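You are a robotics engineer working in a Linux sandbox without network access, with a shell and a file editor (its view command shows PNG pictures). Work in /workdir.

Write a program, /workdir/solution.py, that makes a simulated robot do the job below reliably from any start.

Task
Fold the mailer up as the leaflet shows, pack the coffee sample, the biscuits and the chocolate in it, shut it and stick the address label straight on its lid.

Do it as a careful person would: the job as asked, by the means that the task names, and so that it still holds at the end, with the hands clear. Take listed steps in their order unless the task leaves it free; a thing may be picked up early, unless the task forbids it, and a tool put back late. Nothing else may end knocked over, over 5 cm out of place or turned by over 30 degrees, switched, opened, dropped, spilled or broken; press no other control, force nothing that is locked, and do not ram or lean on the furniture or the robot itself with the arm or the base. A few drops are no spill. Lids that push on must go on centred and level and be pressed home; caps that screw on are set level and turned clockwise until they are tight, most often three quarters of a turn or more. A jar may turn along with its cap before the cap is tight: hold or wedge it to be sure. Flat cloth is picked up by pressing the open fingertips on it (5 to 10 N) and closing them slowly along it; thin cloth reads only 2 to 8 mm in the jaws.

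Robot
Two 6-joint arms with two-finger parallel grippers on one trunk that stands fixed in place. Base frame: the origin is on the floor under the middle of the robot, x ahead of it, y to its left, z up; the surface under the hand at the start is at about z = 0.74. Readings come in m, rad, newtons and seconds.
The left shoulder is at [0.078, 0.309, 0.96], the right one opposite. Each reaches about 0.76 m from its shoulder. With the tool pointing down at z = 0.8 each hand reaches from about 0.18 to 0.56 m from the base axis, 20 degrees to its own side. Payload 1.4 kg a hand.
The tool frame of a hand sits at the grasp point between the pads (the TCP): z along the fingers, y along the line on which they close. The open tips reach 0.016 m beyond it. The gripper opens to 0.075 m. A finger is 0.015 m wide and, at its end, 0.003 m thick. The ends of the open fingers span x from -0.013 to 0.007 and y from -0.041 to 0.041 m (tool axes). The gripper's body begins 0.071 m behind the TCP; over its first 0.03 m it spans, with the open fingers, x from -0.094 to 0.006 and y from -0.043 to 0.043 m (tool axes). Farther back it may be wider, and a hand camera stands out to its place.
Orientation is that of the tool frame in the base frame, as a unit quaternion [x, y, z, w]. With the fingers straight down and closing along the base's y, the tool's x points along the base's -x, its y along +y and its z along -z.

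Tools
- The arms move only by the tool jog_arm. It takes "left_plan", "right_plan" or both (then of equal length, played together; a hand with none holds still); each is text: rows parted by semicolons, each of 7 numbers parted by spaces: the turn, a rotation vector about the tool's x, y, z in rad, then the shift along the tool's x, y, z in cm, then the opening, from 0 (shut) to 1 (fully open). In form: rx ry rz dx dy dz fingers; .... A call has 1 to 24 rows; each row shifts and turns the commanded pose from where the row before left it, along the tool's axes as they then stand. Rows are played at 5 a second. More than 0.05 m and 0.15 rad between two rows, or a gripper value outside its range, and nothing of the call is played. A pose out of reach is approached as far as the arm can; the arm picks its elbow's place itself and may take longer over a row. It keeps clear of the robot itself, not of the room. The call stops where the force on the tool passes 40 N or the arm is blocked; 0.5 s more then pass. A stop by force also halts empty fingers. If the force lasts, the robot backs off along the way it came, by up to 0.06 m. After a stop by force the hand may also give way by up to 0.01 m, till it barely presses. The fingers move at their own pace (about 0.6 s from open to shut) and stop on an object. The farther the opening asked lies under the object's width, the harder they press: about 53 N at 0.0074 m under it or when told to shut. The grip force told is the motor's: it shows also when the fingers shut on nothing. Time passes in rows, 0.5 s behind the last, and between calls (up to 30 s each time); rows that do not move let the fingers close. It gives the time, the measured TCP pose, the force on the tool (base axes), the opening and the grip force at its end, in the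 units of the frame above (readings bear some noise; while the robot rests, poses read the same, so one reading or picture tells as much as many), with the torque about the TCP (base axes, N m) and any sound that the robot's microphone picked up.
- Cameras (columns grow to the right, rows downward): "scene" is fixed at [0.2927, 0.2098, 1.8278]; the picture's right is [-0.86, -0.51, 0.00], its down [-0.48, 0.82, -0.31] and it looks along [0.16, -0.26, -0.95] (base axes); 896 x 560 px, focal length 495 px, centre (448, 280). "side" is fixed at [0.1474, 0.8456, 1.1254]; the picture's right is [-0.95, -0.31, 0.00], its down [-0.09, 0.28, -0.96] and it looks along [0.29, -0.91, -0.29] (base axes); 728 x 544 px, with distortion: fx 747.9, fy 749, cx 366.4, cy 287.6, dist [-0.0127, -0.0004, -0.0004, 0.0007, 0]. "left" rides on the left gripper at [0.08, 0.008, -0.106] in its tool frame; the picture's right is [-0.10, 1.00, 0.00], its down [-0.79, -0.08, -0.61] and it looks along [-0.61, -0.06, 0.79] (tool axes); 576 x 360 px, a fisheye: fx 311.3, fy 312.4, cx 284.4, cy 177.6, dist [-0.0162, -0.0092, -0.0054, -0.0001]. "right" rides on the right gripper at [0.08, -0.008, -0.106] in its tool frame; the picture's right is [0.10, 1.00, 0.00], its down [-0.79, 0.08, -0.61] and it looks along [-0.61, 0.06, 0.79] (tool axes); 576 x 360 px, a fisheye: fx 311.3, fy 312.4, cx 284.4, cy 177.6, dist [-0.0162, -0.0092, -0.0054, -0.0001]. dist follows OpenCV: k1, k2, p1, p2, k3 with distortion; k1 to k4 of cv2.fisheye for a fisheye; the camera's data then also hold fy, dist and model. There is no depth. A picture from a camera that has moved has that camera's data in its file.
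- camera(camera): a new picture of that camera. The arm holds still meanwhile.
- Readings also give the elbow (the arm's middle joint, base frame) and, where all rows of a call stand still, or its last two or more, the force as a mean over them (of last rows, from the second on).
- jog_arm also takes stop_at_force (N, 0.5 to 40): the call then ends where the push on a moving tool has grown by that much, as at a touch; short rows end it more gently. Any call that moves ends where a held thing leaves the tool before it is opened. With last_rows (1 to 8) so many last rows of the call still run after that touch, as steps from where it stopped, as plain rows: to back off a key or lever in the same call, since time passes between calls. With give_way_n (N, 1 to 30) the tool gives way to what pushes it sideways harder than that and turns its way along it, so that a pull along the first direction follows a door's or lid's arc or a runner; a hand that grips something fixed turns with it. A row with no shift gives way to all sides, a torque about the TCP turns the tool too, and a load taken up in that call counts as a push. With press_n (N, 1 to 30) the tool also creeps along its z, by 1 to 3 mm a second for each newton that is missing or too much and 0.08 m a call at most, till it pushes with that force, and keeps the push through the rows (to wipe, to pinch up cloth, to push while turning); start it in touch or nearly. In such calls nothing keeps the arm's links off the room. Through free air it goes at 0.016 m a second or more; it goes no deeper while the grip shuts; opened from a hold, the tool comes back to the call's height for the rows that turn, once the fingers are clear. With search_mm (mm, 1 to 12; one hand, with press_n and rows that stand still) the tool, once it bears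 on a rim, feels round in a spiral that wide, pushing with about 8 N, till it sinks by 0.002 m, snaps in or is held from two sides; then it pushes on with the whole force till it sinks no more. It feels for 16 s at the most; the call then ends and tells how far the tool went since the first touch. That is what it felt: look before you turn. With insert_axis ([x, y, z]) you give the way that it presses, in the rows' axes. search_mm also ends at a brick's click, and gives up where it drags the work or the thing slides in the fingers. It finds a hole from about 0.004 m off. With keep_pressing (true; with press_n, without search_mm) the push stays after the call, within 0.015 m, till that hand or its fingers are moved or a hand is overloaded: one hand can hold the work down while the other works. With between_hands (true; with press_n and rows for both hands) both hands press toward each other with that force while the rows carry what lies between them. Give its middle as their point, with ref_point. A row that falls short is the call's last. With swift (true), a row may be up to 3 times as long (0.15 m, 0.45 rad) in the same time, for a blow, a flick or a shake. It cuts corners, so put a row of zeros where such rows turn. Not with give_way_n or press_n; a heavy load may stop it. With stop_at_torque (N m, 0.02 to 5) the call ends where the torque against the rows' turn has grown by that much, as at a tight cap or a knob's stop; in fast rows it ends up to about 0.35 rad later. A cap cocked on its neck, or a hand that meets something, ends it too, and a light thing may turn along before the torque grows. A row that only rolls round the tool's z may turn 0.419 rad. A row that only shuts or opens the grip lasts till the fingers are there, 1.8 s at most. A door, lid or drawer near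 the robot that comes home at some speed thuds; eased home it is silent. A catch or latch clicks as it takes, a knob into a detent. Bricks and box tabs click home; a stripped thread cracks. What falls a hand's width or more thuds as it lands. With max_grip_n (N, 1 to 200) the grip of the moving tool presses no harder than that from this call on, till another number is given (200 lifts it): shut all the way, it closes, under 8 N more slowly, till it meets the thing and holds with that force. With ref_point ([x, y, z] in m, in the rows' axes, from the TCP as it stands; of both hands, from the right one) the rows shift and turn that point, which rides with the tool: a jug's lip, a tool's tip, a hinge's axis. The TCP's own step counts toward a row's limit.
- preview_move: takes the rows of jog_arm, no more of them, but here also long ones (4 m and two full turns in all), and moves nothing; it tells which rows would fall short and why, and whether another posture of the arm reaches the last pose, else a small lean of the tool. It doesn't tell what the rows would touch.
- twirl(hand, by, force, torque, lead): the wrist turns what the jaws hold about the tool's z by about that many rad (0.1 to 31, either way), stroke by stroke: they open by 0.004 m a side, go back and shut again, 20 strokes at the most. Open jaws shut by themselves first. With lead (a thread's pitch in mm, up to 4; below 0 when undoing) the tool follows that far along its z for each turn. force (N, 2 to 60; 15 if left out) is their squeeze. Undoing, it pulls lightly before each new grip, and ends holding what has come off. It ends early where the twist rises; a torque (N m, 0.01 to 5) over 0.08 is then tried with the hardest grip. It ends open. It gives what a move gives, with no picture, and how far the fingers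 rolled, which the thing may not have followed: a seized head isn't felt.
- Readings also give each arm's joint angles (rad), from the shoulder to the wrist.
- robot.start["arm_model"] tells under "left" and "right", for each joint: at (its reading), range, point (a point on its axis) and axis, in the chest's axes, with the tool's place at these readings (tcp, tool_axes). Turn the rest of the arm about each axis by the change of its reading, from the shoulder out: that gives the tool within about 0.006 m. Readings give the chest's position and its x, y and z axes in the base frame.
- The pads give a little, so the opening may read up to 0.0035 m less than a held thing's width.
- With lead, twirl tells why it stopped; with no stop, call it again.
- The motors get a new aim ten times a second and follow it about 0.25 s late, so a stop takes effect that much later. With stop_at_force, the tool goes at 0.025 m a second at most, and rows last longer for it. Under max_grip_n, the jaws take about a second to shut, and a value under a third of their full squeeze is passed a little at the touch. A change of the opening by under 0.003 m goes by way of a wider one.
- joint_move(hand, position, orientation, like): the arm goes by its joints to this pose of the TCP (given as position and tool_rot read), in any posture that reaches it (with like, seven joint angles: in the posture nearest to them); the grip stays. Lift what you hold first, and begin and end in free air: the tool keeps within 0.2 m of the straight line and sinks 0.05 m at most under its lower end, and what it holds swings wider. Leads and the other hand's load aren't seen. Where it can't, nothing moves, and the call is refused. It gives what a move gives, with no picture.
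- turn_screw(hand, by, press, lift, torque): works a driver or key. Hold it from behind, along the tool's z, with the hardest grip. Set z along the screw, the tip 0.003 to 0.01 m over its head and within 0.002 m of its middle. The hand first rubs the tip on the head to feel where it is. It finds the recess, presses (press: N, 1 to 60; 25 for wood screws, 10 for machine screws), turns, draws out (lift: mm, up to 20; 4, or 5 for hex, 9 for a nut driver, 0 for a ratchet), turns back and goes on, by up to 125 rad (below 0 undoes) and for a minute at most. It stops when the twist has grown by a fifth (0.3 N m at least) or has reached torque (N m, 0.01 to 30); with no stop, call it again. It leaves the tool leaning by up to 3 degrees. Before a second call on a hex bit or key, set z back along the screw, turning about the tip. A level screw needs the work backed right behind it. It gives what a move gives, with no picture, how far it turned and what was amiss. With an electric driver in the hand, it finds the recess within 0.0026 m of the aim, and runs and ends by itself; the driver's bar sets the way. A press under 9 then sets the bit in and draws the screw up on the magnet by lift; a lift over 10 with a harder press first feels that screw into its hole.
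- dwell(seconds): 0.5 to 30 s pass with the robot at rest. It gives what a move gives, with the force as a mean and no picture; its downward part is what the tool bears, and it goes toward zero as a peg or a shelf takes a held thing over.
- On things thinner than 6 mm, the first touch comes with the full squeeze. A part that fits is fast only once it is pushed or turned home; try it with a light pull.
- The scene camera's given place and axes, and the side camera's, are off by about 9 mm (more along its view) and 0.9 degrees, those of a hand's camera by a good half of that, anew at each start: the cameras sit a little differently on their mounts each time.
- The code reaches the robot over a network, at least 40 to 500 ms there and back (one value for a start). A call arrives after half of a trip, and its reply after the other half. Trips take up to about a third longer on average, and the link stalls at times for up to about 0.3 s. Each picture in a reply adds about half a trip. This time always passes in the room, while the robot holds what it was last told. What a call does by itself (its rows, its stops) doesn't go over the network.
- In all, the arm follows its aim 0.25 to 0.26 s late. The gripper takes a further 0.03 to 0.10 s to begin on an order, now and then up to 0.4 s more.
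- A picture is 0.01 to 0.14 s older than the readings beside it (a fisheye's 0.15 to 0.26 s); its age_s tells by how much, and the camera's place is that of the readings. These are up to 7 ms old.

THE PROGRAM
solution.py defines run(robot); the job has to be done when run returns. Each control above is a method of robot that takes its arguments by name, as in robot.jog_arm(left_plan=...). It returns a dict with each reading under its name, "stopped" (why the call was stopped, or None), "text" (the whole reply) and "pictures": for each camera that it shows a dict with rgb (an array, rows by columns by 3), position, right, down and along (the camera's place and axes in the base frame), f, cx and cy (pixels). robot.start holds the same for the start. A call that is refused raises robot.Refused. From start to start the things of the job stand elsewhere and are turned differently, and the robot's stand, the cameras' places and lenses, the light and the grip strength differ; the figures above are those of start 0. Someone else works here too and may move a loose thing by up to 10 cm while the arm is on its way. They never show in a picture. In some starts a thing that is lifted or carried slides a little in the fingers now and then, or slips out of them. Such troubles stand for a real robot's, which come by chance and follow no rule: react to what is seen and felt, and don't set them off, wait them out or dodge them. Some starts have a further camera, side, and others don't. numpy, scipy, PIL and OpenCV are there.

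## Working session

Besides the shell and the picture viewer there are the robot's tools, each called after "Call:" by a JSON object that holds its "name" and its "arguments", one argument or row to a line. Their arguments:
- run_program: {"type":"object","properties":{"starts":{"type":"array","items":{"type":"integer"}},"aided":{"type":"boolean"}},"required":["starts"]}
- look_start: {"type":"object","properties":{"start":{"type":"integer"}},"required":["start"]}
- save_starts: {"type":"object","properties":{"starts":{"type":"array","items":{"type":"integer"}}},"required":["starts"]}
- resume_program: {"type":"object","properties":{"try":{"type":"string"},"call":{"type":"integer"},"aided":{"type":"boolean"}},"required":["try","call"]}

Start 0 reads:
time_s: 0.0
left_position: [0.2768, 0.4428, 0.9926]
left_tool_rot: [-0.002, 1.0, 0.007, -0.001]
left_force: [-0.1, 0.0, -0.1]
left_moment: [0.03, -0.01, -0.02]
left_grip_width: 0.0751
left_grasp_force: 0.1
left_joint angles: [-0.494, 0.091, 0.0, 1.681, 1.365, 1.585, -0.49]
left_elbow: [0.0976, 0.3225, 1.2222]
right_position: [0.2801, -0.1795, 1.0231]
right_tool_rot: [-0.002, 1.0, 0.004, 0.0]
right_force: [-1.1, 0.0, 0.4]
right_moment: [0.02, -0.02, -0.01]
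right_grip_width: 0.075
right_grasp_force: 0.0
right_joint angles: [0.424, 0.079, 0.0, 1.573, 1.487, 1.562, 0.419]
right_elbow: [0.1004, -0.2816, 1.2251]
chest position: [0.0001, 0.0001, 0.96]
chest axes: [[1.0, 0.0, 0.0], [0.0, 1.0, 0.0], [0.0, 0.0, 1.0]]
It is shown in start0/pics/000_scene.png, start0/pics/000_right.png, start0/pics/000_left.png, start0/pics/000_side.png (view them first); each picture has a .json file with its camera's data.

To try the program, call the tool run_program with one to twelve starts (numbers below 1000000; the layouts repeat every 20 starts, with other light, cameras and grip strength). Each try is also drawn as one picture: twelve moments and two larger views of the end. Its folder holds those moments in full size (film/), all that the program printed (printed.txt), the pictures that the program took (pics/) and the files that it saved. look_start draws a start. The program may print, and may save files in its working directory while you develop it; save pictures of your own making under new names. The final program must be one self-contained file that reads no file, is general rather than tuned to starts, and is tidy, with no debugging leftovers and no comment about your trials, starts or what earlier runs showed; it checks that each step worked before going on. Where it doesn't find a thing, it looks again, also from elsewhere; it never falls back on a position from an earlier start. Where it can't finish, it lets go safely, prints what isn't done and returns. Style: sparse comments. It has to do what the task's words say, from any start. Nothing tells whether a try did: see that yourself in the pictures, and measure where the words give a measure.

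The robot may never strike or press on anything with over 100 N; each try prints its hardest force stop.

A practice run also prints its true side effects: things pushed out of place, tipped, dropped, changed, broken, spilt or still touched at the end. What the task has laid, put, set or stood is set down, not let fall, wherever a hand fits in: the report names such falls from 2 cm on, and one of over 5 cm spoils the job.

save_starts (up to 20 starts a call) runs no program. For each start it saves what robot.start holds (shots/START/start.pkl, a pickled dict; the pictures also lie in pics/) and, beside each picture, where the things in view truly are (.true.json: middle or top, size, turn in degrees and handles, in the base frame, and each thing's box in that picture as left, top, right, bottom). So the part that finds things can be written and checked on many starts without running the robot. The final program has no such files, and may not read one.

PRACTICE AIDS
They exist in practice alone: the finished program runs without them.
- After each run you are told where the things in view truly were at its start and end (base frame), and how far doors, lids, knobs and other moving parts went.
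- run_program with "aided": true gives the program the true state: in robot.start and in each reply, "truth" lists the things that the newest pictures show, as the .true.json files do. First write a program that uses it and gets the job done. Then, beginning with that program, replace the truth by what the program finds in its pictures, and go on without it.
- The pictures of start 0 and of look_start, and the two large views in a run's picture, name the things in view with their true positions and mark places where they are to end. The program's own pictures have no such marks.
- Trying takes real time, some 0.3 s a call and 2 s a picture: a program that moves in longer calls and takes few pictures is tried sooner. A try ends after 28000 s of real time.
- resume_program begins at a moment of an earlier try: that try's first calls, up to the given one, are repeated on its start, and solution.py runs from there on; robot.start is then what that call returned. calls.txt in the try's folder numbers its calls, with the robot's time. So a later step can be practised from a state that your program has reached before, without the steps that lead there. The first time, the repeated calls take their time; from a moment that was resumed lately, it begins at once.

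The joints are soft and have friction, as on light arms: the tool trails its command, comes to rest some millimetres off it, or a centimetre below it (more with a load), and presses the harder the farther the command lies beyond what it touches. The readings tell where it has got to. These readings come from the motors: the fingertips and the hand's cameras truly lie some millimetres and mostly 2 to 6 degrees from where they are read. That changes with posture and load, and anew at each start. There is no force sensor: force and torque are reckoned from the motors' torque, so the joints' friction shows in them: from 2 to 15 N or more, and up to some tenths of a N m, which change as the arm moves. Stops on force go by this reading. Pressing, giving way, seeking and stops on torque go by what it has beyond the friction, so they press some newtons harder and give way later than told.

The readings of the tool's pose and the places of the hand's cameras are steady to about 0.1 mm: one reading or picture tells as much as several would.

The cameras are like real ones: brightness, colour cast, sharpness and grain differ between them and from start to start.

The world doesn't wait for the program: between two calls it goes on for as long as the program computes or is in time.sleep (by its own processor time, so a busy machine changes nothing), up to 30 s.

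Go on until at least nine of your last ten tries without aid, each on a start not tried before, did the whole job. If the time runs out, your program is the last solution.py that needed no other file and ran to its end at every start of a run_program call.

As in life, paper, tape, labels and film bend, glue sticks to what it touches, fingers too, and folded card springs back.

```bash
cd /workdir; ls -laR . | head -50; cat start0/pics/*.json | head -200; nproc; free -g; python3 -V
```

```text
.:
total 16
drwxr-xr-x  4 agent agent 4096 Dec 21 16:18 .
drwxr-xr-x 22 root  root  4096 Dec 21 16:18 ..
drwxr-xr-x  2 agent agent 4096 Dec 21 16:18 pics
drwxr-xr-x  3 agent agent 4096 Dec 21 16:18 start0

./pics:
total 8
drwxr-xr-x 2 agent agent 4096 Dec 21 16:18 .
drwxr-xr-x 4 agent agent 4096 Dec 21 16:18 ..

./start0:
total 12
drwxr-xr-x 3 agent agent 4096 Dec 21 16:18 .
drwxr-xr-x 4 agent agent 4096 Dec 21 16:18 ..
drwxr-xr-x 2 agent agent 4096 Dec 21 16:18 pics

./start0/pics:
total 1676
drwxr-xr-x 2 agent agent   4096 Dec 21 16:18 .
drwxr-xr-x 3 agent agent   4096 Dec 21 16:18 ..
-rw-r--r-- 1 agent agent    277 Jan  1  1970 000_left.json
-rw-r--r-- 1 agent agent 282011 Jan  1  1970 000_left.png
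-rw-r--r-- 1 agent agent    278 Jan  1  1970 000_right.json
-rw-r--r-- 1 agent agent 276600 Jan  1  1970 000_right.png
-rw-r--r-- 1 agent agent    197 Jan  1  1970 000_scene.json
-rw-r--r-- 1 agent agent 641502 Jan  1  1970 000_scene.png
-rw-r--r-- 1 agent agent    279 Jan  1  1970 000_side.json
-rw-r--r-- 1 agent agent 487155 Jan  1  1970 000_side.png
{"position": [0.1972, 0.4479, 1.0985], "right": [0.0939, 0.9955, 0.0131], "down": [0.788, -0.0824, 0.6102], "along": [0.6085, -0.0469, -0.7922], "f": 311.3, "cx": 284.4, "cy": 177.6, "fy": 312.4, "dist": [-0.0162, -0.0092, -0.0054, -0.0001], "model": "fisheye", "age_s": 0.188}{"position": [0.1997, -0.1881, 1.1286], "right": [-0.1016, 0.9948, 0.0082], "down": [0.7869, 0.0753, 0.6125], "along": [0.6088, 0.0687, -0.7904], "f": 311.3, "cx": 284.4, "cy": 177.6, "fy": 312.4, "dist": [-0.0162, -0.0092, -0.0054, -0.0001], "model": "fisheye", "age_s": 0.211}{"position": [0.2927, 0.2098, 1.8278], "right": [-0.8619, -0.507, 0.0], "down": [-0.4825, 0.8203, -0.307], "along": [0.1557, -0.2646, -0.9517], "f": 495.0, "cx": 448.0, "cy": 280.0, "age_s": 0.109}{"position": [0.1474, 0.8456, 1.1254], "right": [-0.9518, -0.3066, 0.0], "down": [-0.0898, 0.2787, -0.9562], "along": [0.2931, -0.9101, -0.2928], "f": 747.9, "cx": 366.4, "cy": 287.6, "fy": 749.0, "dist": [-0.0127, -0.0004, -0.0004, 0.0007, 0], "model": "radial", "age_s": 0.097}2
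               total        used        free      shared  buff/cache   available
Mem:               3           0           3           0           0           3
Swap:              0           0           0
Python 3.13.15
```

View /workdir/start0/pics/000_scene.png

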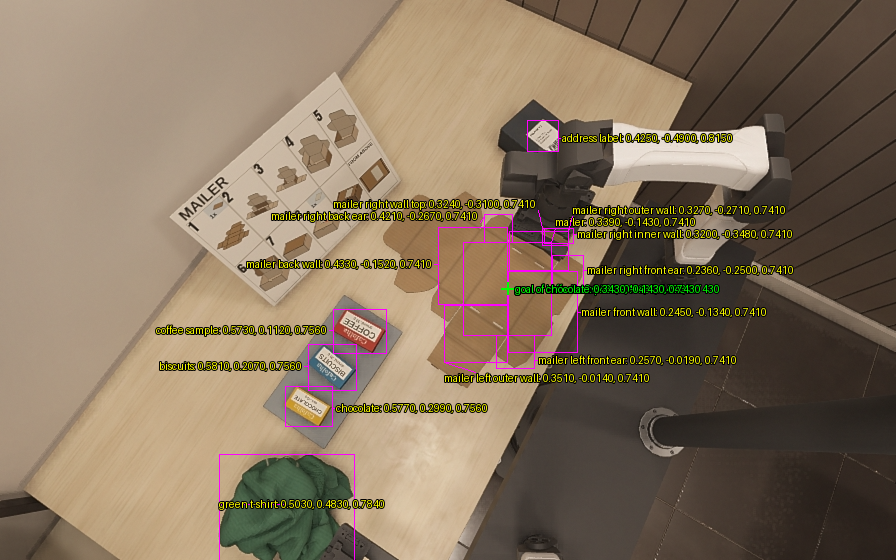

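View /workdir/start0/pics/000_side.png

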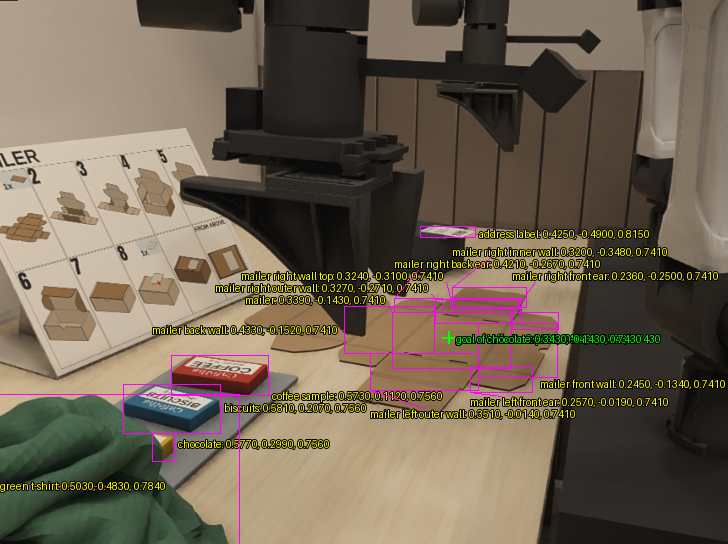

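View /workdir/start0/pics/000_left.png

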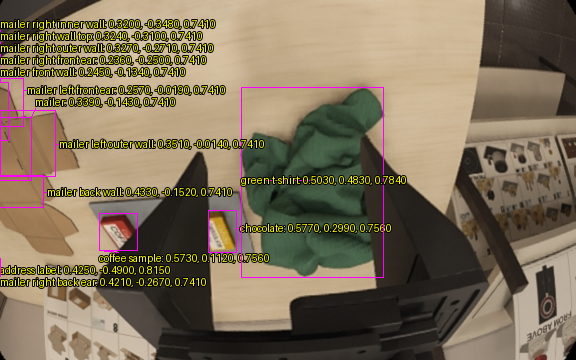

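View /workdir/start0/pics/000_right.png

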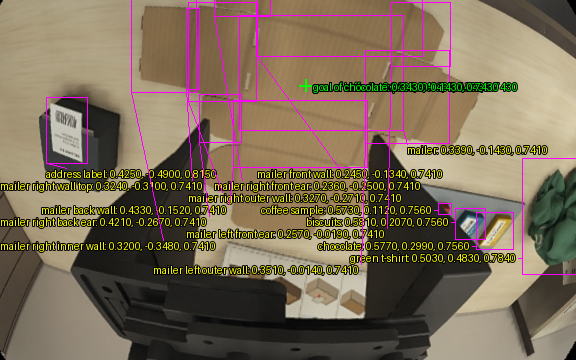

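Call:
{"name": "save_starts", "arguments": {
  "starts": [0,1,2,3,4,5,6,7,8,9,10,11,12,13,14,15,16,17,18,19]
}}

```text
shots/0: start.pkl, pics/000_scene.true.json, pics/000_right.true.json, pics/000_left.true.json, pics/000_side.true.json
shots/1: start.pkl, pics/000_scene.true.json, pics/000_right.true.json, pics/000_left.true.json, pics/000_side.true.json
shots/2: start.pkl, pics/000_scene.true.json, pics/000_right.true.json, pics/000_left.true.json, pics/000_side.true.json
shots/3: start.pkl, pics/000_scene.true.json, pics/000_right.true.json, pics/000_left.true.json, pics/000_side.true.json
shots/4: start.pkl, pics/000_scene.true.json, pics/000_right.true.json, pics/000_left.true.json, pics/000_side.true.json
shots/5: start.pkl, pics/000_scene.true.json, pics/000_right.true.json, pics/000_left.true.json, pics/000_side.true.json
shots/6: start.pkl, pics/000_scene.true.json, pics/000_right.true.json, pics/000_left.true.json, pics/000_side.true.json
shots/7: start.pkl, pics/000_scene.true.json, pics/000_right.true.json, pics/000_left.true.json, pics/000_side.true.json
shots/8: start.pkl, pics/000_scene.true.json, pics/000_right.true.json, pics/000_left.true.json, pics/000_side.true.json
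shots/9: start.pkl, pics/000_scene.true.json, pics/000_right.true.json, pics/000_left.true.json, pics/000_side.true.json
shots/10: start.pkl, pics/000_scene.true.json, pics/000_right.true.json, pics/000_left.true.json, pics/000_side.true.json
shots/11: start.pkl, pics/000_scene.true.json, pics/000_right.true.json, pics/000_left.true.json, pics/000_side.true.json
shots/12: start.pkl, pics/000_scene.true.json, pics/000_right.true.json, pics/000_left.true.json, pics/000_side.true.json
shots/13: start.pkl, pics/000_scene.true.json, pics/000_right.true.json, pics/000_left.true.json, pics/000_side.true.json
shots/14: start.pkl, pics/000_scene.true.json, pics/000_right.true.json, pics/000_left.true.json, pics/000_side.true.json
shots/15: start.pkl, pics/000_scene.true.json, pics/000_right.true.json, pics/000_left.true.json, pics/000_side.true.json
shots/16: start.pkl, pics/000_scene.true.json, pics/000_right.true.json, pics/000_left.true.json, pics/000_side.true.json
shots/17: start.pkl, pics/000_scene.true.json, pics/000_right.true.json, pics/000_left.true.json, pics/000_side.true.json
shots/18: start.pkl, pics/000_scene.true.json, pics/000_right.true.json, pics/000_left.true.json, pics/000_side.true.json
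shots/19: start.pkl, pics/000_scene.true.json, pics/000_right.true.json, pics/000_left.true.json, pics/000_side.true.json
```

```bash
cd /workdir; ls shots/0 shots/0/pics; cat shots/0/pics/000_scene.true.json; echo; python3 -c "
import pickle
s=pickle.load(open('shots/0/start.pkl','rb'))
for k,v in s.items():
    if k=='pictures':
        for c,p in v.items(): print(c,{a:(b if a!='rgb' else b.shape) for a,b in p.items()})
    else: print(k,repr(v))
"; pip list 2>/dev/null
```

```text
shots/0:
pics
start.pkl

shots/0/pics:
000_left.json
000_left.png
000_left.true.json
000_right.json
000_right.png
000_right.true.json
000_scene.json
000_scene.png
000_scene.true.json
000_side.json
000_side.png
000_side.true.json
{"time_s": 0.0, "things": [{"name": "mailer", "centre": [0.339, -0.143, 0.741], "size": [0.186, 0.118, 0.003], "yaw": -95.0, "tilt": 0, "foot_top_z": [0.74, 0.743], "box": [463, 242, 551, 335]}, {"name": "coffee sample", "centre": [0.573, 0.112, 0.756], "size": [0.1, 0.056, 0.017], "yaw": 2.0, "tilt": 0, "foot_top_z": [0.748, 0.765], "box": [333, 309, 386, 353]}, {"name": "mailer inside", "top": [0.343, -0.143, 0.743], "size": [0.142, 0.091], "yaw": -95.0}, {"name": "biscuits", "centre": [0.581, 0.207, 0.756], "size": [0.09, 0.052, 0.016], "yaw": -7.0, "tilt": 0, "foot_top_z": [0.748, 0.764], "box": [308, 344, 356, 390]}, {"name": "chocolate", "centre": [0.577, 0.299, 0.756], "size": [0.085, 0.045, 0.016], "yaw": 1.0, "tilt": 0, "foot_top_z": [0.748, 0.764], "box": [285, 386, 332, 426]}, {"name": "address label", "centre": [0.425, -0.49, 0.815], "size": [0.06, 0.085, 0.0], "yaw": -104.0, "tilt": 0, "foot_top_z": [0.814, 0.816], "box": [527, 120, 558, 151]}, {"name": "mailer front wall", "centre": [0.245, -0.134, 0.741], "moves": "turns", "axis": [0.09, 1.0, 0.0], "pivot":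 [0.28, -0.138, 0.741], "now": 0.0, "shut_open": [90.0, 0.0], "box": [508, 271, 577, 352]}, {"name": "mailer right front ear", "centre": [0.236, -0.25, 0.741], "handles": [[0.238, -0.271, 0.741]], "moves": "turns", "axis": [-1.0, 0.09, 0.0], "pivot": [0.236, -0.224, 0.741], "now": -0.0, "shut_open": [90.0, 0.0], "box": [552, 255, 583, 287]}, {"name": "mailer right outer wall", "centre": [0.327, -0.271, 0.741], "moves": "turns", "axis": [-1.0, 0.09, 0.0], "pivot": [0.331, -0.236, 0.741], "now": -0.0, "shut_open": [90.0, 0.0], "box": [509, 231, 568, 270]}, {"name": "green t-shirt", "centre": [0.503, 0.483, 0.784], "corners": [[0.355, 0.548, 0.747], [0.402, 0.398, 0.742], [0.578, 0.42, 0.801], [0.574, 0.573, 0.743]], "top_z": 0.884, "box": [219, 454, 354, 560]}, {"name": "mailer right wall top", "centre": [0.324, -0.31, 0.741], "moves": "turns", "axis": [-1.0, 0.09, 0.0], "pivot": [0.324, -0.307, 0.741], "now": 0.0, "shut_open": [90.0, 0.0], "box": [542, 228, 568, 245]}, {"name": "mailer back wall", "centre": [0.433, -0.152, 0.741], "moves": "turns", "axis": [-0.09, -1.0, 0.0], "pivot": [0.398, -0.148, 0.741], "now": -0.0, "shut_open": [90.0, 0.0], "box": [438, 227, 507, 304]}, {"name": "mailer left front ear", "centre": [0.257, -0.019, 0.741], "handles": [[0.263, 0.002, 0.741]], "moves": "turns", "axis": [1.0, -0.09, 0.0], "pivot": [0.253, -0.045, 0.741], "now": -0.0, "shut_open": [90.0, 0.0], "box": [496, 335, 534, 368]}, {"name": "mailer right back ear", "centre": [0.421, -0.267, 0.741], "handles": [[0.416, -0.287, 0.741]], "moves": "turns", "axis": [-1.0, 0.09, 0.0], "pivot": [0.426, -0.241, 0.741], "now": 0.0, "shut_open": [90.0, 0.0], "box": [484, 214, 512, 242]}, {"name": "mailer right inner wall", "centre": [0.32, -0.348, 0.741], "handles": [[0.318, -0.375, 0.741]],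 "moves": "turns", "axis": [-1.0, 0.09, 0.0], "pivot": [0.323, -0.313, 0.741], "now": 0.0, "shut_open": [90.0, 0.0], "box": [544, 228, 573, 243]}, {"name": "mailer left outer wall", "centre": [0.351, -0.014, 0.741], "moves": "turns", "axis": [1.0, -0.09, 0.0], "pivot": [0.348, -0.05, 0.741], "now": -0.0, "shut_open": [90.0, 0.0], "box": [444, 305, 507, 362]}]}
stopped None
text 'time_s: 0.0\nleft_position: [0.2768, 0.4428, 0.9926]\nleft_tool_rot: [-0.002, 1.0, 0.007, -0.001]\nleft_force: [-0.1, 0.0, -0.1]\nleft_moment: [0.03, -0.01, -0.02]\nleft_grip_width: 0.0751\nleft_grasp_force: 0.1\nleft_joint angles: [-0.494, 0.091, 0.0, 1.681, 1.365, 1.585, -0.49]\nleft_elbow: [0.0976, 0.3225, 1.2222]\nright_position: [0.2801, -0.1795, 1.0231]\nright_tool_rot: [-0.002, 1.0, 0.004, 0.0]\nright_force: [-1.1, 0.0, 0.4]\nright_moment: [0.02, -0.02, -0.01]\nright_grip_width: 0.075\nright_grasp_force: 0.0\nright_joint angles: [0.424, 0.079, 0.0, 1.573, 1.487, 1.562, 0.419]\nright_elbow: [0.1004, -0.2816, 1.2251]\nchest position: [0.0001, 0.0001, 0.96]\nchest axes: [[1.0, 0.0, 0.0], [0.0, 1.0, 0.0], [0.0, 0.0, 1.0]]'
time_s 0.0
left_position [0.2768, 0.4428, 0.9926]
left_tool_rot [-0.002, 1.0, 0.007, -0.001]
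left_force [-0.1, 0.0, -0.1]
left_moment [0.03, -0.01, -0.02]
left_grip_width 0.0751
left_grasp_force 0.1
left_joint angles [-0.494, 0.091, 0.0, 1.681, 1.365, 1.585, -0.49]
left_elbow [0.0976, 0.3225, 1.2222]
right_position [0.2801, -0.1795, 1.0231]
right_tool_rot [-0.002, 1.0, 0.004, 0.0]
right_force [-1.1, 0.0, 0.4]
right_moment [0.02, -0.02, -0.01]
right_grip_width 0.075
right_grasp_force 0.0
right_joint angles [0.424, 0.079, 0.0, 1.573, 1.487, 1.562, 0.419]
right_elbow [0.1004, -0.2816, 1.2251]
chest position [0.0001, 0.0001, 0.96]
chest axes [[1.0, 0.0, 0.0], [0.0, 1.0, 0.0], [0.0, 0.0, 1.0]]
scene {'position': array([0.2927, 0.2098, 1.8278]), 'right': array([-0.8619, -0.507 ,  0.    ]), 'down': array([-0.4825,  0.8203, -0.307 ]), 'along': array([ 0.1557, -0.2646, -0.9517]), 'f': 495.0, 'cx': 448.0, 'cy': 280.0, 'age_s': 0.109, 'rgb': (560, 896, 3)}
right {'position': array([ 0.1997, -0.1881,  1.1286]), 'right': array([-0.1016,  0.9948,  0.0082]), 'down': array([0.7869, 0.0753, 0.6125]), 'along': array([ 0.6088,  0.0687, -0.7904]), 'f': 311.3, 'cx': 284.4, 'cy': 177.6, 'fy': 312.4, 'dist': array([-0.0162, -0.0092, -0.0054, -0.0001]), 'model': 'fisheye', 'age_s': 0.211, 'rgb': (360, 576, 3)}
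left {'position': array([0.1972, 0.4479, 1.0985]), 'right': array([0.0939, 0.9955, 0.0131]), 'down': array([ 0.788 , -0.0824,  0.6102]), 'along': array([ 0.6085, -0.0469, -0.7922]), 'f': 311.3, 'cx': 284.4, 'cy': 177.6, 'fy': 312.4, 'dist': array([-0.0162, -0.0092, -0.0054, -0.0001]), 'model': 'fisheye', 'age_s': 0.188, 'rgb': (360, 576, 3)}
side {'position': array([0.1474, 0.8456, 1.1254]), 'right': array([-0.9518, -0.3066,  0.    ]), 'down': array([-0.0898,  0.2787, -0.9562]), 'along': array([ 0.2931, -0.9101, -0.2928]), 'f': 747.9, 'cx': 366.4, 'cy': 287.6, 'fy': 749.0, 'dist': array([-0.0127, -0.0004, -0.0004,  0.0007,  0.    ]), 'model': 'radial', 'age_s': 0.097, 'rgb': (544, 728, 3)}
arm_model {'left': {'at': [-0.49323, 0.09128, 0.0, 1.68023, 1.3645, 1.58441, -0.48974], 'range': [[-2.58309, 3.01942], [-1.53589, 2.05949], [0.0, 0.0], [0.03491, 3.05433], [-1.53589, 1.53589], [0.03491, 3.10669], [-2.05949, 2.05949]], 'point': [[0.06, 0.3, -0.0409], [0.0776, 0.3094, 0.0], [0.0776, 0.3094, 0.0], [0.0988, 0.3208, 0.2629], [0.3208, 0.4402, 0.2728], [0.356, 0.4591, 0.1991], [0.3211, 0.4409, 0.1635]], 'axis': [[0.0, 0.0, -1.0], [-0.4735, 0.8808, 0.0], [0.0, 0.0, 0.0], [-0.4735, 0.8808, 0.0], [-0.4735, 0.8808, 0.0], [0.8808, 0.4735, 0.0056], [0.0015, -0.0146, 0.9999]], 'slides': [False, False, False, False, False, False, False], 'tcp': [0.2769, 0.4427, 0.0326], 'tool_axes': [[-1.0, -0.0036, 0.0015], [-0.0036, 0.9999, 0.0146], [-0.0015, 0.0146, -0.9999]]}, 'right': {'at': [0.42377, 0.07854, 0.0, 1.57254, 1.48737, 1.56224, 0.41975], 'range': [[-2.58309, 3.01942], [-1.53589, 2.05949], [0.0, 0.0], [0.03491, 3.05433], [-1.53589, 1.53589], [0.03491, 3.10669], [-2.05949, 2.05949]], 'point': [[0.06, -0.3, -0.0409], [0.0782, -0.2918, 0.0], [0.0782, -0.2918, 0.0], [0.0971, -0.2832, 0.2632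], [0.3241, -0.1808, 0.3034], [0.3603, -0.1645, 0.2295], [0.3243, -0.1804, 0.1941]], 'axis': [[0.0, 0.0, 1.0], [-0.4112, 0.9115, 0.0], [0.0, 0.0, 0.0], [-0.4112, 0.9115, 0.0], [-0.4112, 0.9115, 0.0], [-0.9115, -0.4112, -0.0033], [-0.0005, 0.0091, -1.0]], 'slides': [False, False, False, False, False, False, False], 'tcp': [0.2802, -0.1794, 0.0631], 'tool_axes': [[-1.0, -0.0041, 0.0005], [-0.004, 1.0, 0.0091], [-0.0005, 0.0091, -1.0]]}}
```

View /workdir/shots/0/pics/000_scene.png

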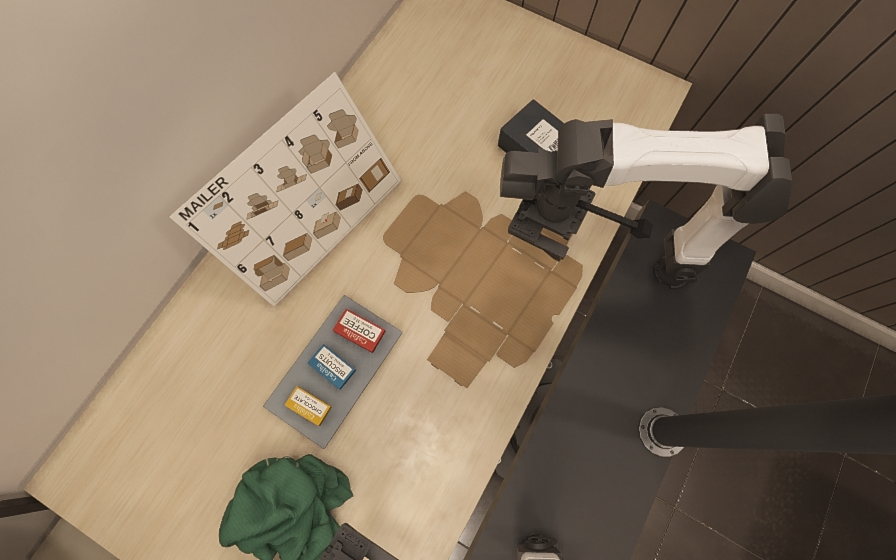

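```bash
cd /workdir; mkdir -p tmp; python3 -c "
from PIL import Image
for g in range(2):
    M=Image.new('RGB',(4*500,3*312))
    for i in range(10):
        im=Image.open(f'shots/{g*10+i}/pics/000_scene.png').resize((500,312))
        M.paste(im,((i%4)*500,(i//4)*312))
    M.save(f'tmp/m{g}.png')
"
python3 - <<'E'
import json,pickle,glob
for i in range(20):
    T={}
    for f in glob.glob(f'shots/{i}/pics/*.true.json'):
        for t in json.load(open(f))['things']: T[t['name']]=t
    s=pickle.load(open(f'shots/{i}/start.pkl','rb'))
    print(i, list(s['pictures']), s['chest position'], s['left_position'], s['right_position'], s['pictures']['scene']['position'], s['pictures']['scene']['f'])
    for n,t in T.items():
        if n.startswith('mailer ') and n!='mailer inside': continue
        print('   ',n,t.get('centre',t.get('top')),t.get('size'),t.get('yaw'))
E
```

```text
0 ['scene', 'right', 'left', 'side'] [0.0001, 0.0001, 0.96] [0.2768, 0.4428, 0.9926] [0.2801, -0.1795, 1.0231] [0.2927 0.2098 1.8278] 495.0
    mailer [0.339, -0.143, 0.741] [0.186, 0.118, 0.003] -95.0
    coffee sample [0.573, 0.112, 0.756] [0.1, 0.056, 0.017] 2.0
    mailer inside [0.343, -0.143, 0.743] [0.142, 0.091] -95.0
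    biscuits [0.581, 0.207, 0.756] [0.09, 0.052, 0.016] -7.0
    chocolate [0.577, 0.299, 0.756] [0.085, 0.045, 0.016] 1.0
    address label [0.425, -0.49, 0.815] [0.06, 0.085, 0.0] -104.0
    green t-shirt [0.503, 0.483, 0.784] None None
1 ['scene', 'right', 'left', 'side'] [-0.0, 0.0001, 0.96] [0.2255, 0.4997, 0.9978] [0.2674, -0.0655, 0.987] [0.251  0.1566 1.8297] 568.0
    mailer [0.3, -0.044, 0.741] [0.186, 0.118, 0.003] -78.0
    coffee sample [0.289, 0.321, 0.756] [0.1, 0.056, 0.017] -79.0
    mailer inside [0.304, -0.043, 0.743] [0.142, 0.091] -78.0
    biscuits [0.384, 0.33, 0.756] [0.09, 0.052, 0.016] -88.0
    chocolate [0.474, 0.348, 0.756] [0.085, 0.045, 0.016] -80.0
    address label [0.402, -0.361, 0.815] [0.06, 0.085, 0.0] -103.0
2 ['scene', 'right', 'left', 'side'] [0.0, -0.0, 0.96] [0.2933, 0.413, 0.9565] [0.3583, -0.2151, 0.9571] [0.2146 0.2575 1.7946] 511.9
    mailer [0.31, -0.223, 0.741] [0.186, 0.118, 0.003] -116.0
    coffee sample [0.422, 0.21, 0.756] [0.1, 0.056, 0.017] -101.0
    mailer inside [0.314, -0.225, 0.743] [0.142, 0.091] -116.0
    biscuits [0.513, 0.182, 0.756] [0.09, 0.052, 0.016] -110.0
    chocolate [0.603, 0.166, 0.756] [0.085, 0.045, 0.016] -102.0
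    address label [0.403, -0.541, 0.815] [0.06, 0.085, 0.0] -65.0
    green t-shirt [0.453, 0.433, 0.784] None None
3 ['scene', 'right', 'left', 'side'] [-0.0001, 0.0001, 0.9601] [0.2387, 0.4889, 1.0183] [0.3186, -0.1018, 0.9567] [0.1945 0.1782 1.8486] 538.7
    mailer [0.389, -0.06, 0.741] [0.186, 0.118, 0.003] -69.0
    coffee sample [0.573, 0.361, 0.756] [0.1, 0.056, 0.017] 107.0
    mailer inside [0.393, -0.059, 0.743] [0.142, 0.091] -69.0
    biscuits [0.48, 0.343, 0.756] [0.09, 0.052, 0.016] 98.0
    chocolate [0.392, 0.315, 0.756] [0.085, 0.045, 0.016] 106.0
    address label [0.471, -0.403, 0.815] [0.06, 0.085, 0.0] -60.0
4 ['scene', 'right', 'left', 'side'] [-0.0001, 0.0001, 0.9599] [0.2647, 0.46, 0.9873] [0.3573, -0.1664, 0.9572] [0.2383 0.0321 1.8546] 476.6
    mailer [0.418, -0.133, 0.741] [0.186, 0.118, 0.003] -85.0
    coffee sample [0.406, 0.259, 0.756] [0.1, 0.056, 0.017] -80.0
    mailer inside [0.422, -0.133, 0.743] [0.142, 0.091] -85.0
    biscuits [0.501, 0.266, 0.756] [0.09, 0.052, 0.016] -89.0
    chocolate [0.592, 0.283, 0.756] [0.085, 0.045, 0.016] -81.0
    address label [0.516, -0.45, 0.815] [0.06, 0.085, 0.0] -82.0
5 ['scene', 'right', 'left', 'side'] [-0.0001, -0.0, 0.96] [0.3096, 0.5454, 0.9575] [0.3105, -0.1192, 0.9573] [0.3788 0.1572 1.924 ] 541.6
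    mailer [0.358, -0.097, 0.741] [0.186, 0.118, 0.003] -55.0
    coffee sample [0.616, 0.315, 0.756] [0.1, 0.056, 0.017] 92.0
    mailer inside [0.361, -0.095, 0.743] [0.142, 0.091] -55.0
    biscuits [0.521, 0.322, 0.756] [0.09, 0.052, 0.016] 83.0
    chocolate [0.429, 0.318, 0.756] [0.085, 0.045, 0.016] 91.0
    address label [0.428, -0.431, 0.815] [0.06, 0.085, 0.0] -99.0
    green t-shirt [0.453, 0.533, 0.784] None None
6 ['scene', 'right', 'left', 'side'] [0.0001, 0.0003, 0.9599] [0.2539, 0.4789, 0.9557] [0.305, -0.132, 0.9956] [0.0704 0.2133 2.1715] 769.3
    mailer [0.3, -0.075, 0.741] [0.186, 0.118, 0.003] -123.0
    coffee sample [0.523, 0.312, 0.756] [0.1, 0.056, 0.017] -99.0
    mailer inside [0.303, -0.077, 0.743] [0.142, 0.091] -123.0
    biscuits [0.615, 0.287, 0.756] [0.09, 0.052, 0.016] -108.0
    chocolate [0.707, 0.274, 0.756] [0.085, 0.045, 0.016] -100.0
    address label [0.381, -0.434, 0.815] [0.06, 0.085, 0.0] -83.0
    green t-shirt [0.453, 0.533, 0.784] None None
7 ['scene', 'right', 'left', 'side'] [-0.0, 0.0001, 0.96] [0.2669, 0.5811, 0.9577] [0.2697, -0.0321, 0.9577] [0.2693 0.3481 1.8193] 548.0
    mailer [0.322, -0.022, 0.741] [0.186, 0.118, 0.003] -114.0
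    coffee sample [0.489, 0.388, 0.756] [0.1, 0.056, 0.017] -88.0
    mailer inside [0.326, -0.024, 0.743] [0.142, 0.091] -114.0
    biscuits [0.584, 0.381, 0.756] [0.09, 0.052, 0.016] -97.0
    chocolate [0.676, 0.386, 0.756] [0.085, 0.045, 0.016] -89.0
    address label [0.384, -0.337, 0.815] [0.06, 0.085, 0.0] -62.0
    green t-shirt [0.452, 0.633, 0.784] None None
8 ['scene', 'right', 'left', 'side'] [-0.0001, 0.0001, 0.9599] [0.2848, 0.2714, 0.9788] [0.2665, -0.0533, 0.9572] [-0.024   0.3362  2.0916] 736.1
    mailer [0.344, -0.008, 0.741] [0.186, 0.118, 0.003] -109.0
    coffee sample [0.326, 0.375, 0.756] [0.1, 0.056, 0.017] -90.0
    mailer inside [0.348, -0.009, 0.743] [0.142, 0.091] -109.0
    biscuits [0.421, 0.365, 0.756] [0.09, 0.052, 0.016] -99.0
    chocolate [0.513, 0.365, 0.756] [0.085, 0.045, 0.016] -91.0
    address label [0.43, -0.347, 0.815] [0.06, 0.085, 0.0] -95.0
    gift goods board [0.421, 0.369, 0.744] [0.16, 0.29, 0.008] -94.0
9 ['scene', 'right', 'left', 'side'] [-0.0001, -0.0001, 0.96] [0.2544, 0.4745, 1.0124] [0.2618, -0.0795, 1.0039] [0.0769 0.0195 1.8155] 635.5
    mailer [0.292, -0.099, 0.741] [0.186, 0.118, 0.003] -63.0
    coffee sample [0.614, 0.277, 0.756] [0.1, 0.056, 0.017] 85.0
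    mailer inside [0.296, -0.097, 0.743] [0.142, 0.091] -63.0
    biscuits [0.521, 0.296, 0.756] [0.09, 0.052, 0.016] 76.0
    chocolate [0.429, 0.304, 0.756] [0.085, 0.045, 0.016] 84.0
    address label [0.453, -0.426, 0.815] [0.06, 0.085, 0.0] -126.0
    green t-shirt [0.453, 0.533, 0.784] None None
10 ['scene', 'right', 'left', 'side'] [0.0, -0.0001, 0.9598] [0.2535, 0.4781, 0.9555] [0.3188, -0.1006, 0.9804] [0.125  0.2559 2.163 ] 769.3
    mailer [0.414, -0.094, 0.741] [0.186, 0.118, 0.003] -84.0
    coffee sample [0.616, 0.3, 0.756] [0.1, 0.056, 0.017] 85.0
    mailer inside [0.418, -0.094, 0.743] [0.142, 0.091] -84.0
    biscuits [0.523, 0.319, 0.756] [0.09, 0.052, 0.016] 76.0
    chocolate [0.431, 0.327, 0.756] [0.085, 0.045, 0.016] 84.0
    address label [0.471, -0.459, 0.815] [0.06, 0.085, 0.0] -85.0
    green t-shirt [0.503, 0.533, 0.784] None None
11 ['scene', 'right', 'left', 'side'] [-0.0001, 0.0001, 0.9598] [0.2225, 0.5071, 1.004] [0.3246, -0.0834, 0.9575] [ 0.2496 -0.0111  1.8342] 527.4
    mailer [0.346, -0.016, 0.741] [0.186, 0.118, 0.003] -73.0
    coffee sample [0.522, 0.394, 0.756] [0.1, 0.056, 0.017] -93.0
    mailer inside [0.35, -0.015, 0.743] [0.142, 0.091] -73.0
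    biscuits [0.615, 0.378, 0.756] [0.09, 0.052, 0.016] -102.0
    chocolate [0.708, 0.374, 0.756] [0.085, 0.045, 0.016] -94.0
    address label [0.42, -0.34, 0.815] [0.06, 0.085, 0.0] -62.0
12 ['scene', 'right', 'left', 'side'] [0.0001, 0.0002, 0.9599] [0.2499, 0.482, 0.9558] [0.3128, -0.1104, 0.9567] [9.0000e-04 2.0260e-01 2.1246e+00] 730.1
    mailer [0.44, -0.053, 0.741] [0.186, 0.118, 0.003] -86.0
    coffee sample [0.405, 0.312, 0.756] [0.1, 0.056, 0.017] -105.0
    mailer inside [0.444, -0.053, 0.743] [0.142, 0.091] -86.0
    biscuits [0.494, 0.278, 0.756] [0.09, 0.052, 0.016] -114.0
    chocolate [0.583, 0.256, 0.756] [0.085, 0.045, 0.016] -106.0
    address label [0.558, -0.413, 0.815] [0.06, 0.085, 0.0] -123.0
13 ['scene', 'right', 'left', 'side'] [-0.0, 0.0, 0.96] [0.2738, 0.4453, 1.0116] [0.3558, -0.1667, 0.9571] [0.0618 0.2279 2.1344] 769.3
    mailer [0.343, -0.146, 0.741] [0.186, 0.118, 0.003] -64.0
    coffee sample [0.652, 0.213, 0.756] [0.1, 0.056, 0.017] 88.0
    mailer inside [0.347, -0.144, 0.743] [0.142, 0.091] -64.0
    biscuits [0.558, 0.226, 0.756] [0.09, 0.052, 0.016] 79.0
    chocolate [0.465, 0.228, 0.756] [0.085, 0.045, 0.016] 87.0
    address label [0.461, -0.471, 0.815] [0.06, 0.085, 0.0] -87.0
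14 ['scene', 'right', 'left', 'side'] [0.0, 0.0, 0.96] [0.2733, 0.4523, 0.9558] [0.306, -0.1331, 0.9572] [0.2428 0.1846 1.8162] 446.2
    mailer [0.398, -0.143, 0.741] [0.186, 0.118, 0.003] -81.0
    coffee sample [0.58, 0.14, 0.756] [0.1, 0.056, 0.017] 4.0
    mailer inside [0.401, -0.143, 0.743] [0.142, 0.091] -81.0
    biscuits [0.583, 0.235, 0.756] [0.09, 0.052, 0.016] -5.0
    chocolate [0.575, 0.327, 0.756] [0.085, 0.045, 0.016] 3.0
    address label [0.495, -0.467, 0.815] [0.06, 0.085, 0.0] -77.0
    green t-shirt [0.503, 0.533, 0.784] None None
15 ['scene', 'right', 'left', 'side'] [-0.0001, -0.0001, 0.9602] [0.2628, 0.4671, 1.0121] [0.3131, -0.1124, 0.99] [0.1805 0.1048 1.8645] 441.7
    mailer [0.329, -0.136, 0.741] [0.186, 0.118, 0.003] -84.0
    coffee sample [0.438, 0.277, 0.756] [0.1, 0.056, 0.017] -78.0
    mailer inside [0.333, -0.135, 0.743] [0.142, 0.091] -84.0
    biscuits [0.533, 0.286, 0.756] [0.09, 0.052, 0.016] -87.0
    chocolate [0.623, 0.305, 0.756] [0.085, 0.045, 0.016] -79.0
    address label [0.425, -0.427, 0.815] [0.06, 0.085, 0.0] -112.0
    green t-shirt [0.453, 0.533, 0.784] None None
16 ['scene', 'right', 'left', 'side'] [0.0001, -0.0002, 0.96] [0.3029, 0.5514, 0.9582] [0.3132, -0.1131, 0.9572] [0.1072 0.134  2.1972] 769.3
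    mailer [0.439, -0.052, 0.741] [0.186, 0.118, 0.003] -69.0
    coffee sample [0.438, 0.303, 0.756] [0.1, 0.056, 0.017] -91.0
    mailer inside [0.443, -0.051, 0.743] [0.142, 0.091] -69.0
    biscuits [0.532, 0.291, 0.756] [0.09, 0.052, 0.016] -100.0
    chocolate [0.625, 0.291, 0.756] [0.085, 0.045, 0.016] -92.0
    address label [0.488, -0.376, 0.815] [0.06, 0.085, 0.0] -94.0
    green t-shirt [0.553, 0.583, 0.784] None None
17 ['scene', 'right', 'left', 'side'] [0.0, 0.0001, 0.9602] [0.2371, 0.4906, 1.0154] [0.3177, -0.1003, 0.9573] [0.2085 0.0157 1.8272] 643.0
    mailer [0.341, -0.033, 0.741] [0.186, 0.118, 0.003] -101.0
    coffee sample [0.593, 0.288, 0.756] [0.1, 0.056, 0.017] 88.0
    mailer inside [0.345, -0.034, 0.743] [0.142, 0.091] -101.0
    biscuits [0.499, 0.302, 0.756] [0.09, 0.052, 0.016] 79.0
    chocolate [0.407, 0.305, 0.756] [0.085, 0.045, 0.016] 87.0
    address label [0.436, -0.362, 0.815] [0.06, 0.085, 0.0] -101.0
18 ['scene', 'right', 'left', 'side'] [0.0001, -0.0, 0.9599] [0.2728, 0.4518, 0.9558] [0.2974, -0.152, 1.0086] [0.2049 0.3611 2.1424] 746.1
    mailer [0.405, -0.13, 0.741] [0.186, 0.118, 0.003] -111.0
    coffee sample [0.736, 0.199, 0.756] [0.1, 0.056, 0.017] 79.0
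    mailer inside [0.409, -0.132, 0.743] [0.142, 0.091] -111.0
    biscuits [0.645, 0.228, 0.756] [0.09, 0.052, 0.016] 70.0
    chocolate [0.554, 0.245, 0.756] [0.085, 0.045, 0.016] 78.0
    address label [0.475, -0.491, 0.815] [0.06, 0.085, 0.0] -107.0
    green t-shirt [0.553, 0.483, 0.784] None None
19 ['scene', 'right', 'left', 'side'] [-0.0001, 0.0, 0.9601] [0.2175, 0.5114, 1.0038] [0.2974, -0.4084, 0.9554] [0.2225 0.1747 1.8476] 533.0
    mailer [0.437, 0.015, 0.741] [0.186, 0.118, 0.003] -65.0
    coffee sample [0.433, 0.36, 0.756] [0.1, 0.056, 0.017] -76.0
    mailer inside [0.44, 0.017, 0.743] [0.142, 0.091] -65.0
    biscuits [0.528, 0.373, 0.756] [0.09, 0.052, 0.016] -85.0
    chocolate [0.617, 0.397, 0.756] [0.085, 0.045, 0.016] -77.0
    address label [0.506, -0.313, 0.815] [0.06, 0.085, 0.0] -104.0
    label feeder [0.545, -0.323, 0.777] [0.12, 0.118, 0.075] -104.0
    green t-shirt [0.553, 0.633, 0.784] None None
    gift goods board [0.527, 0.377, 0.744] [0.16, 0.29, 0.008] -80.0
```

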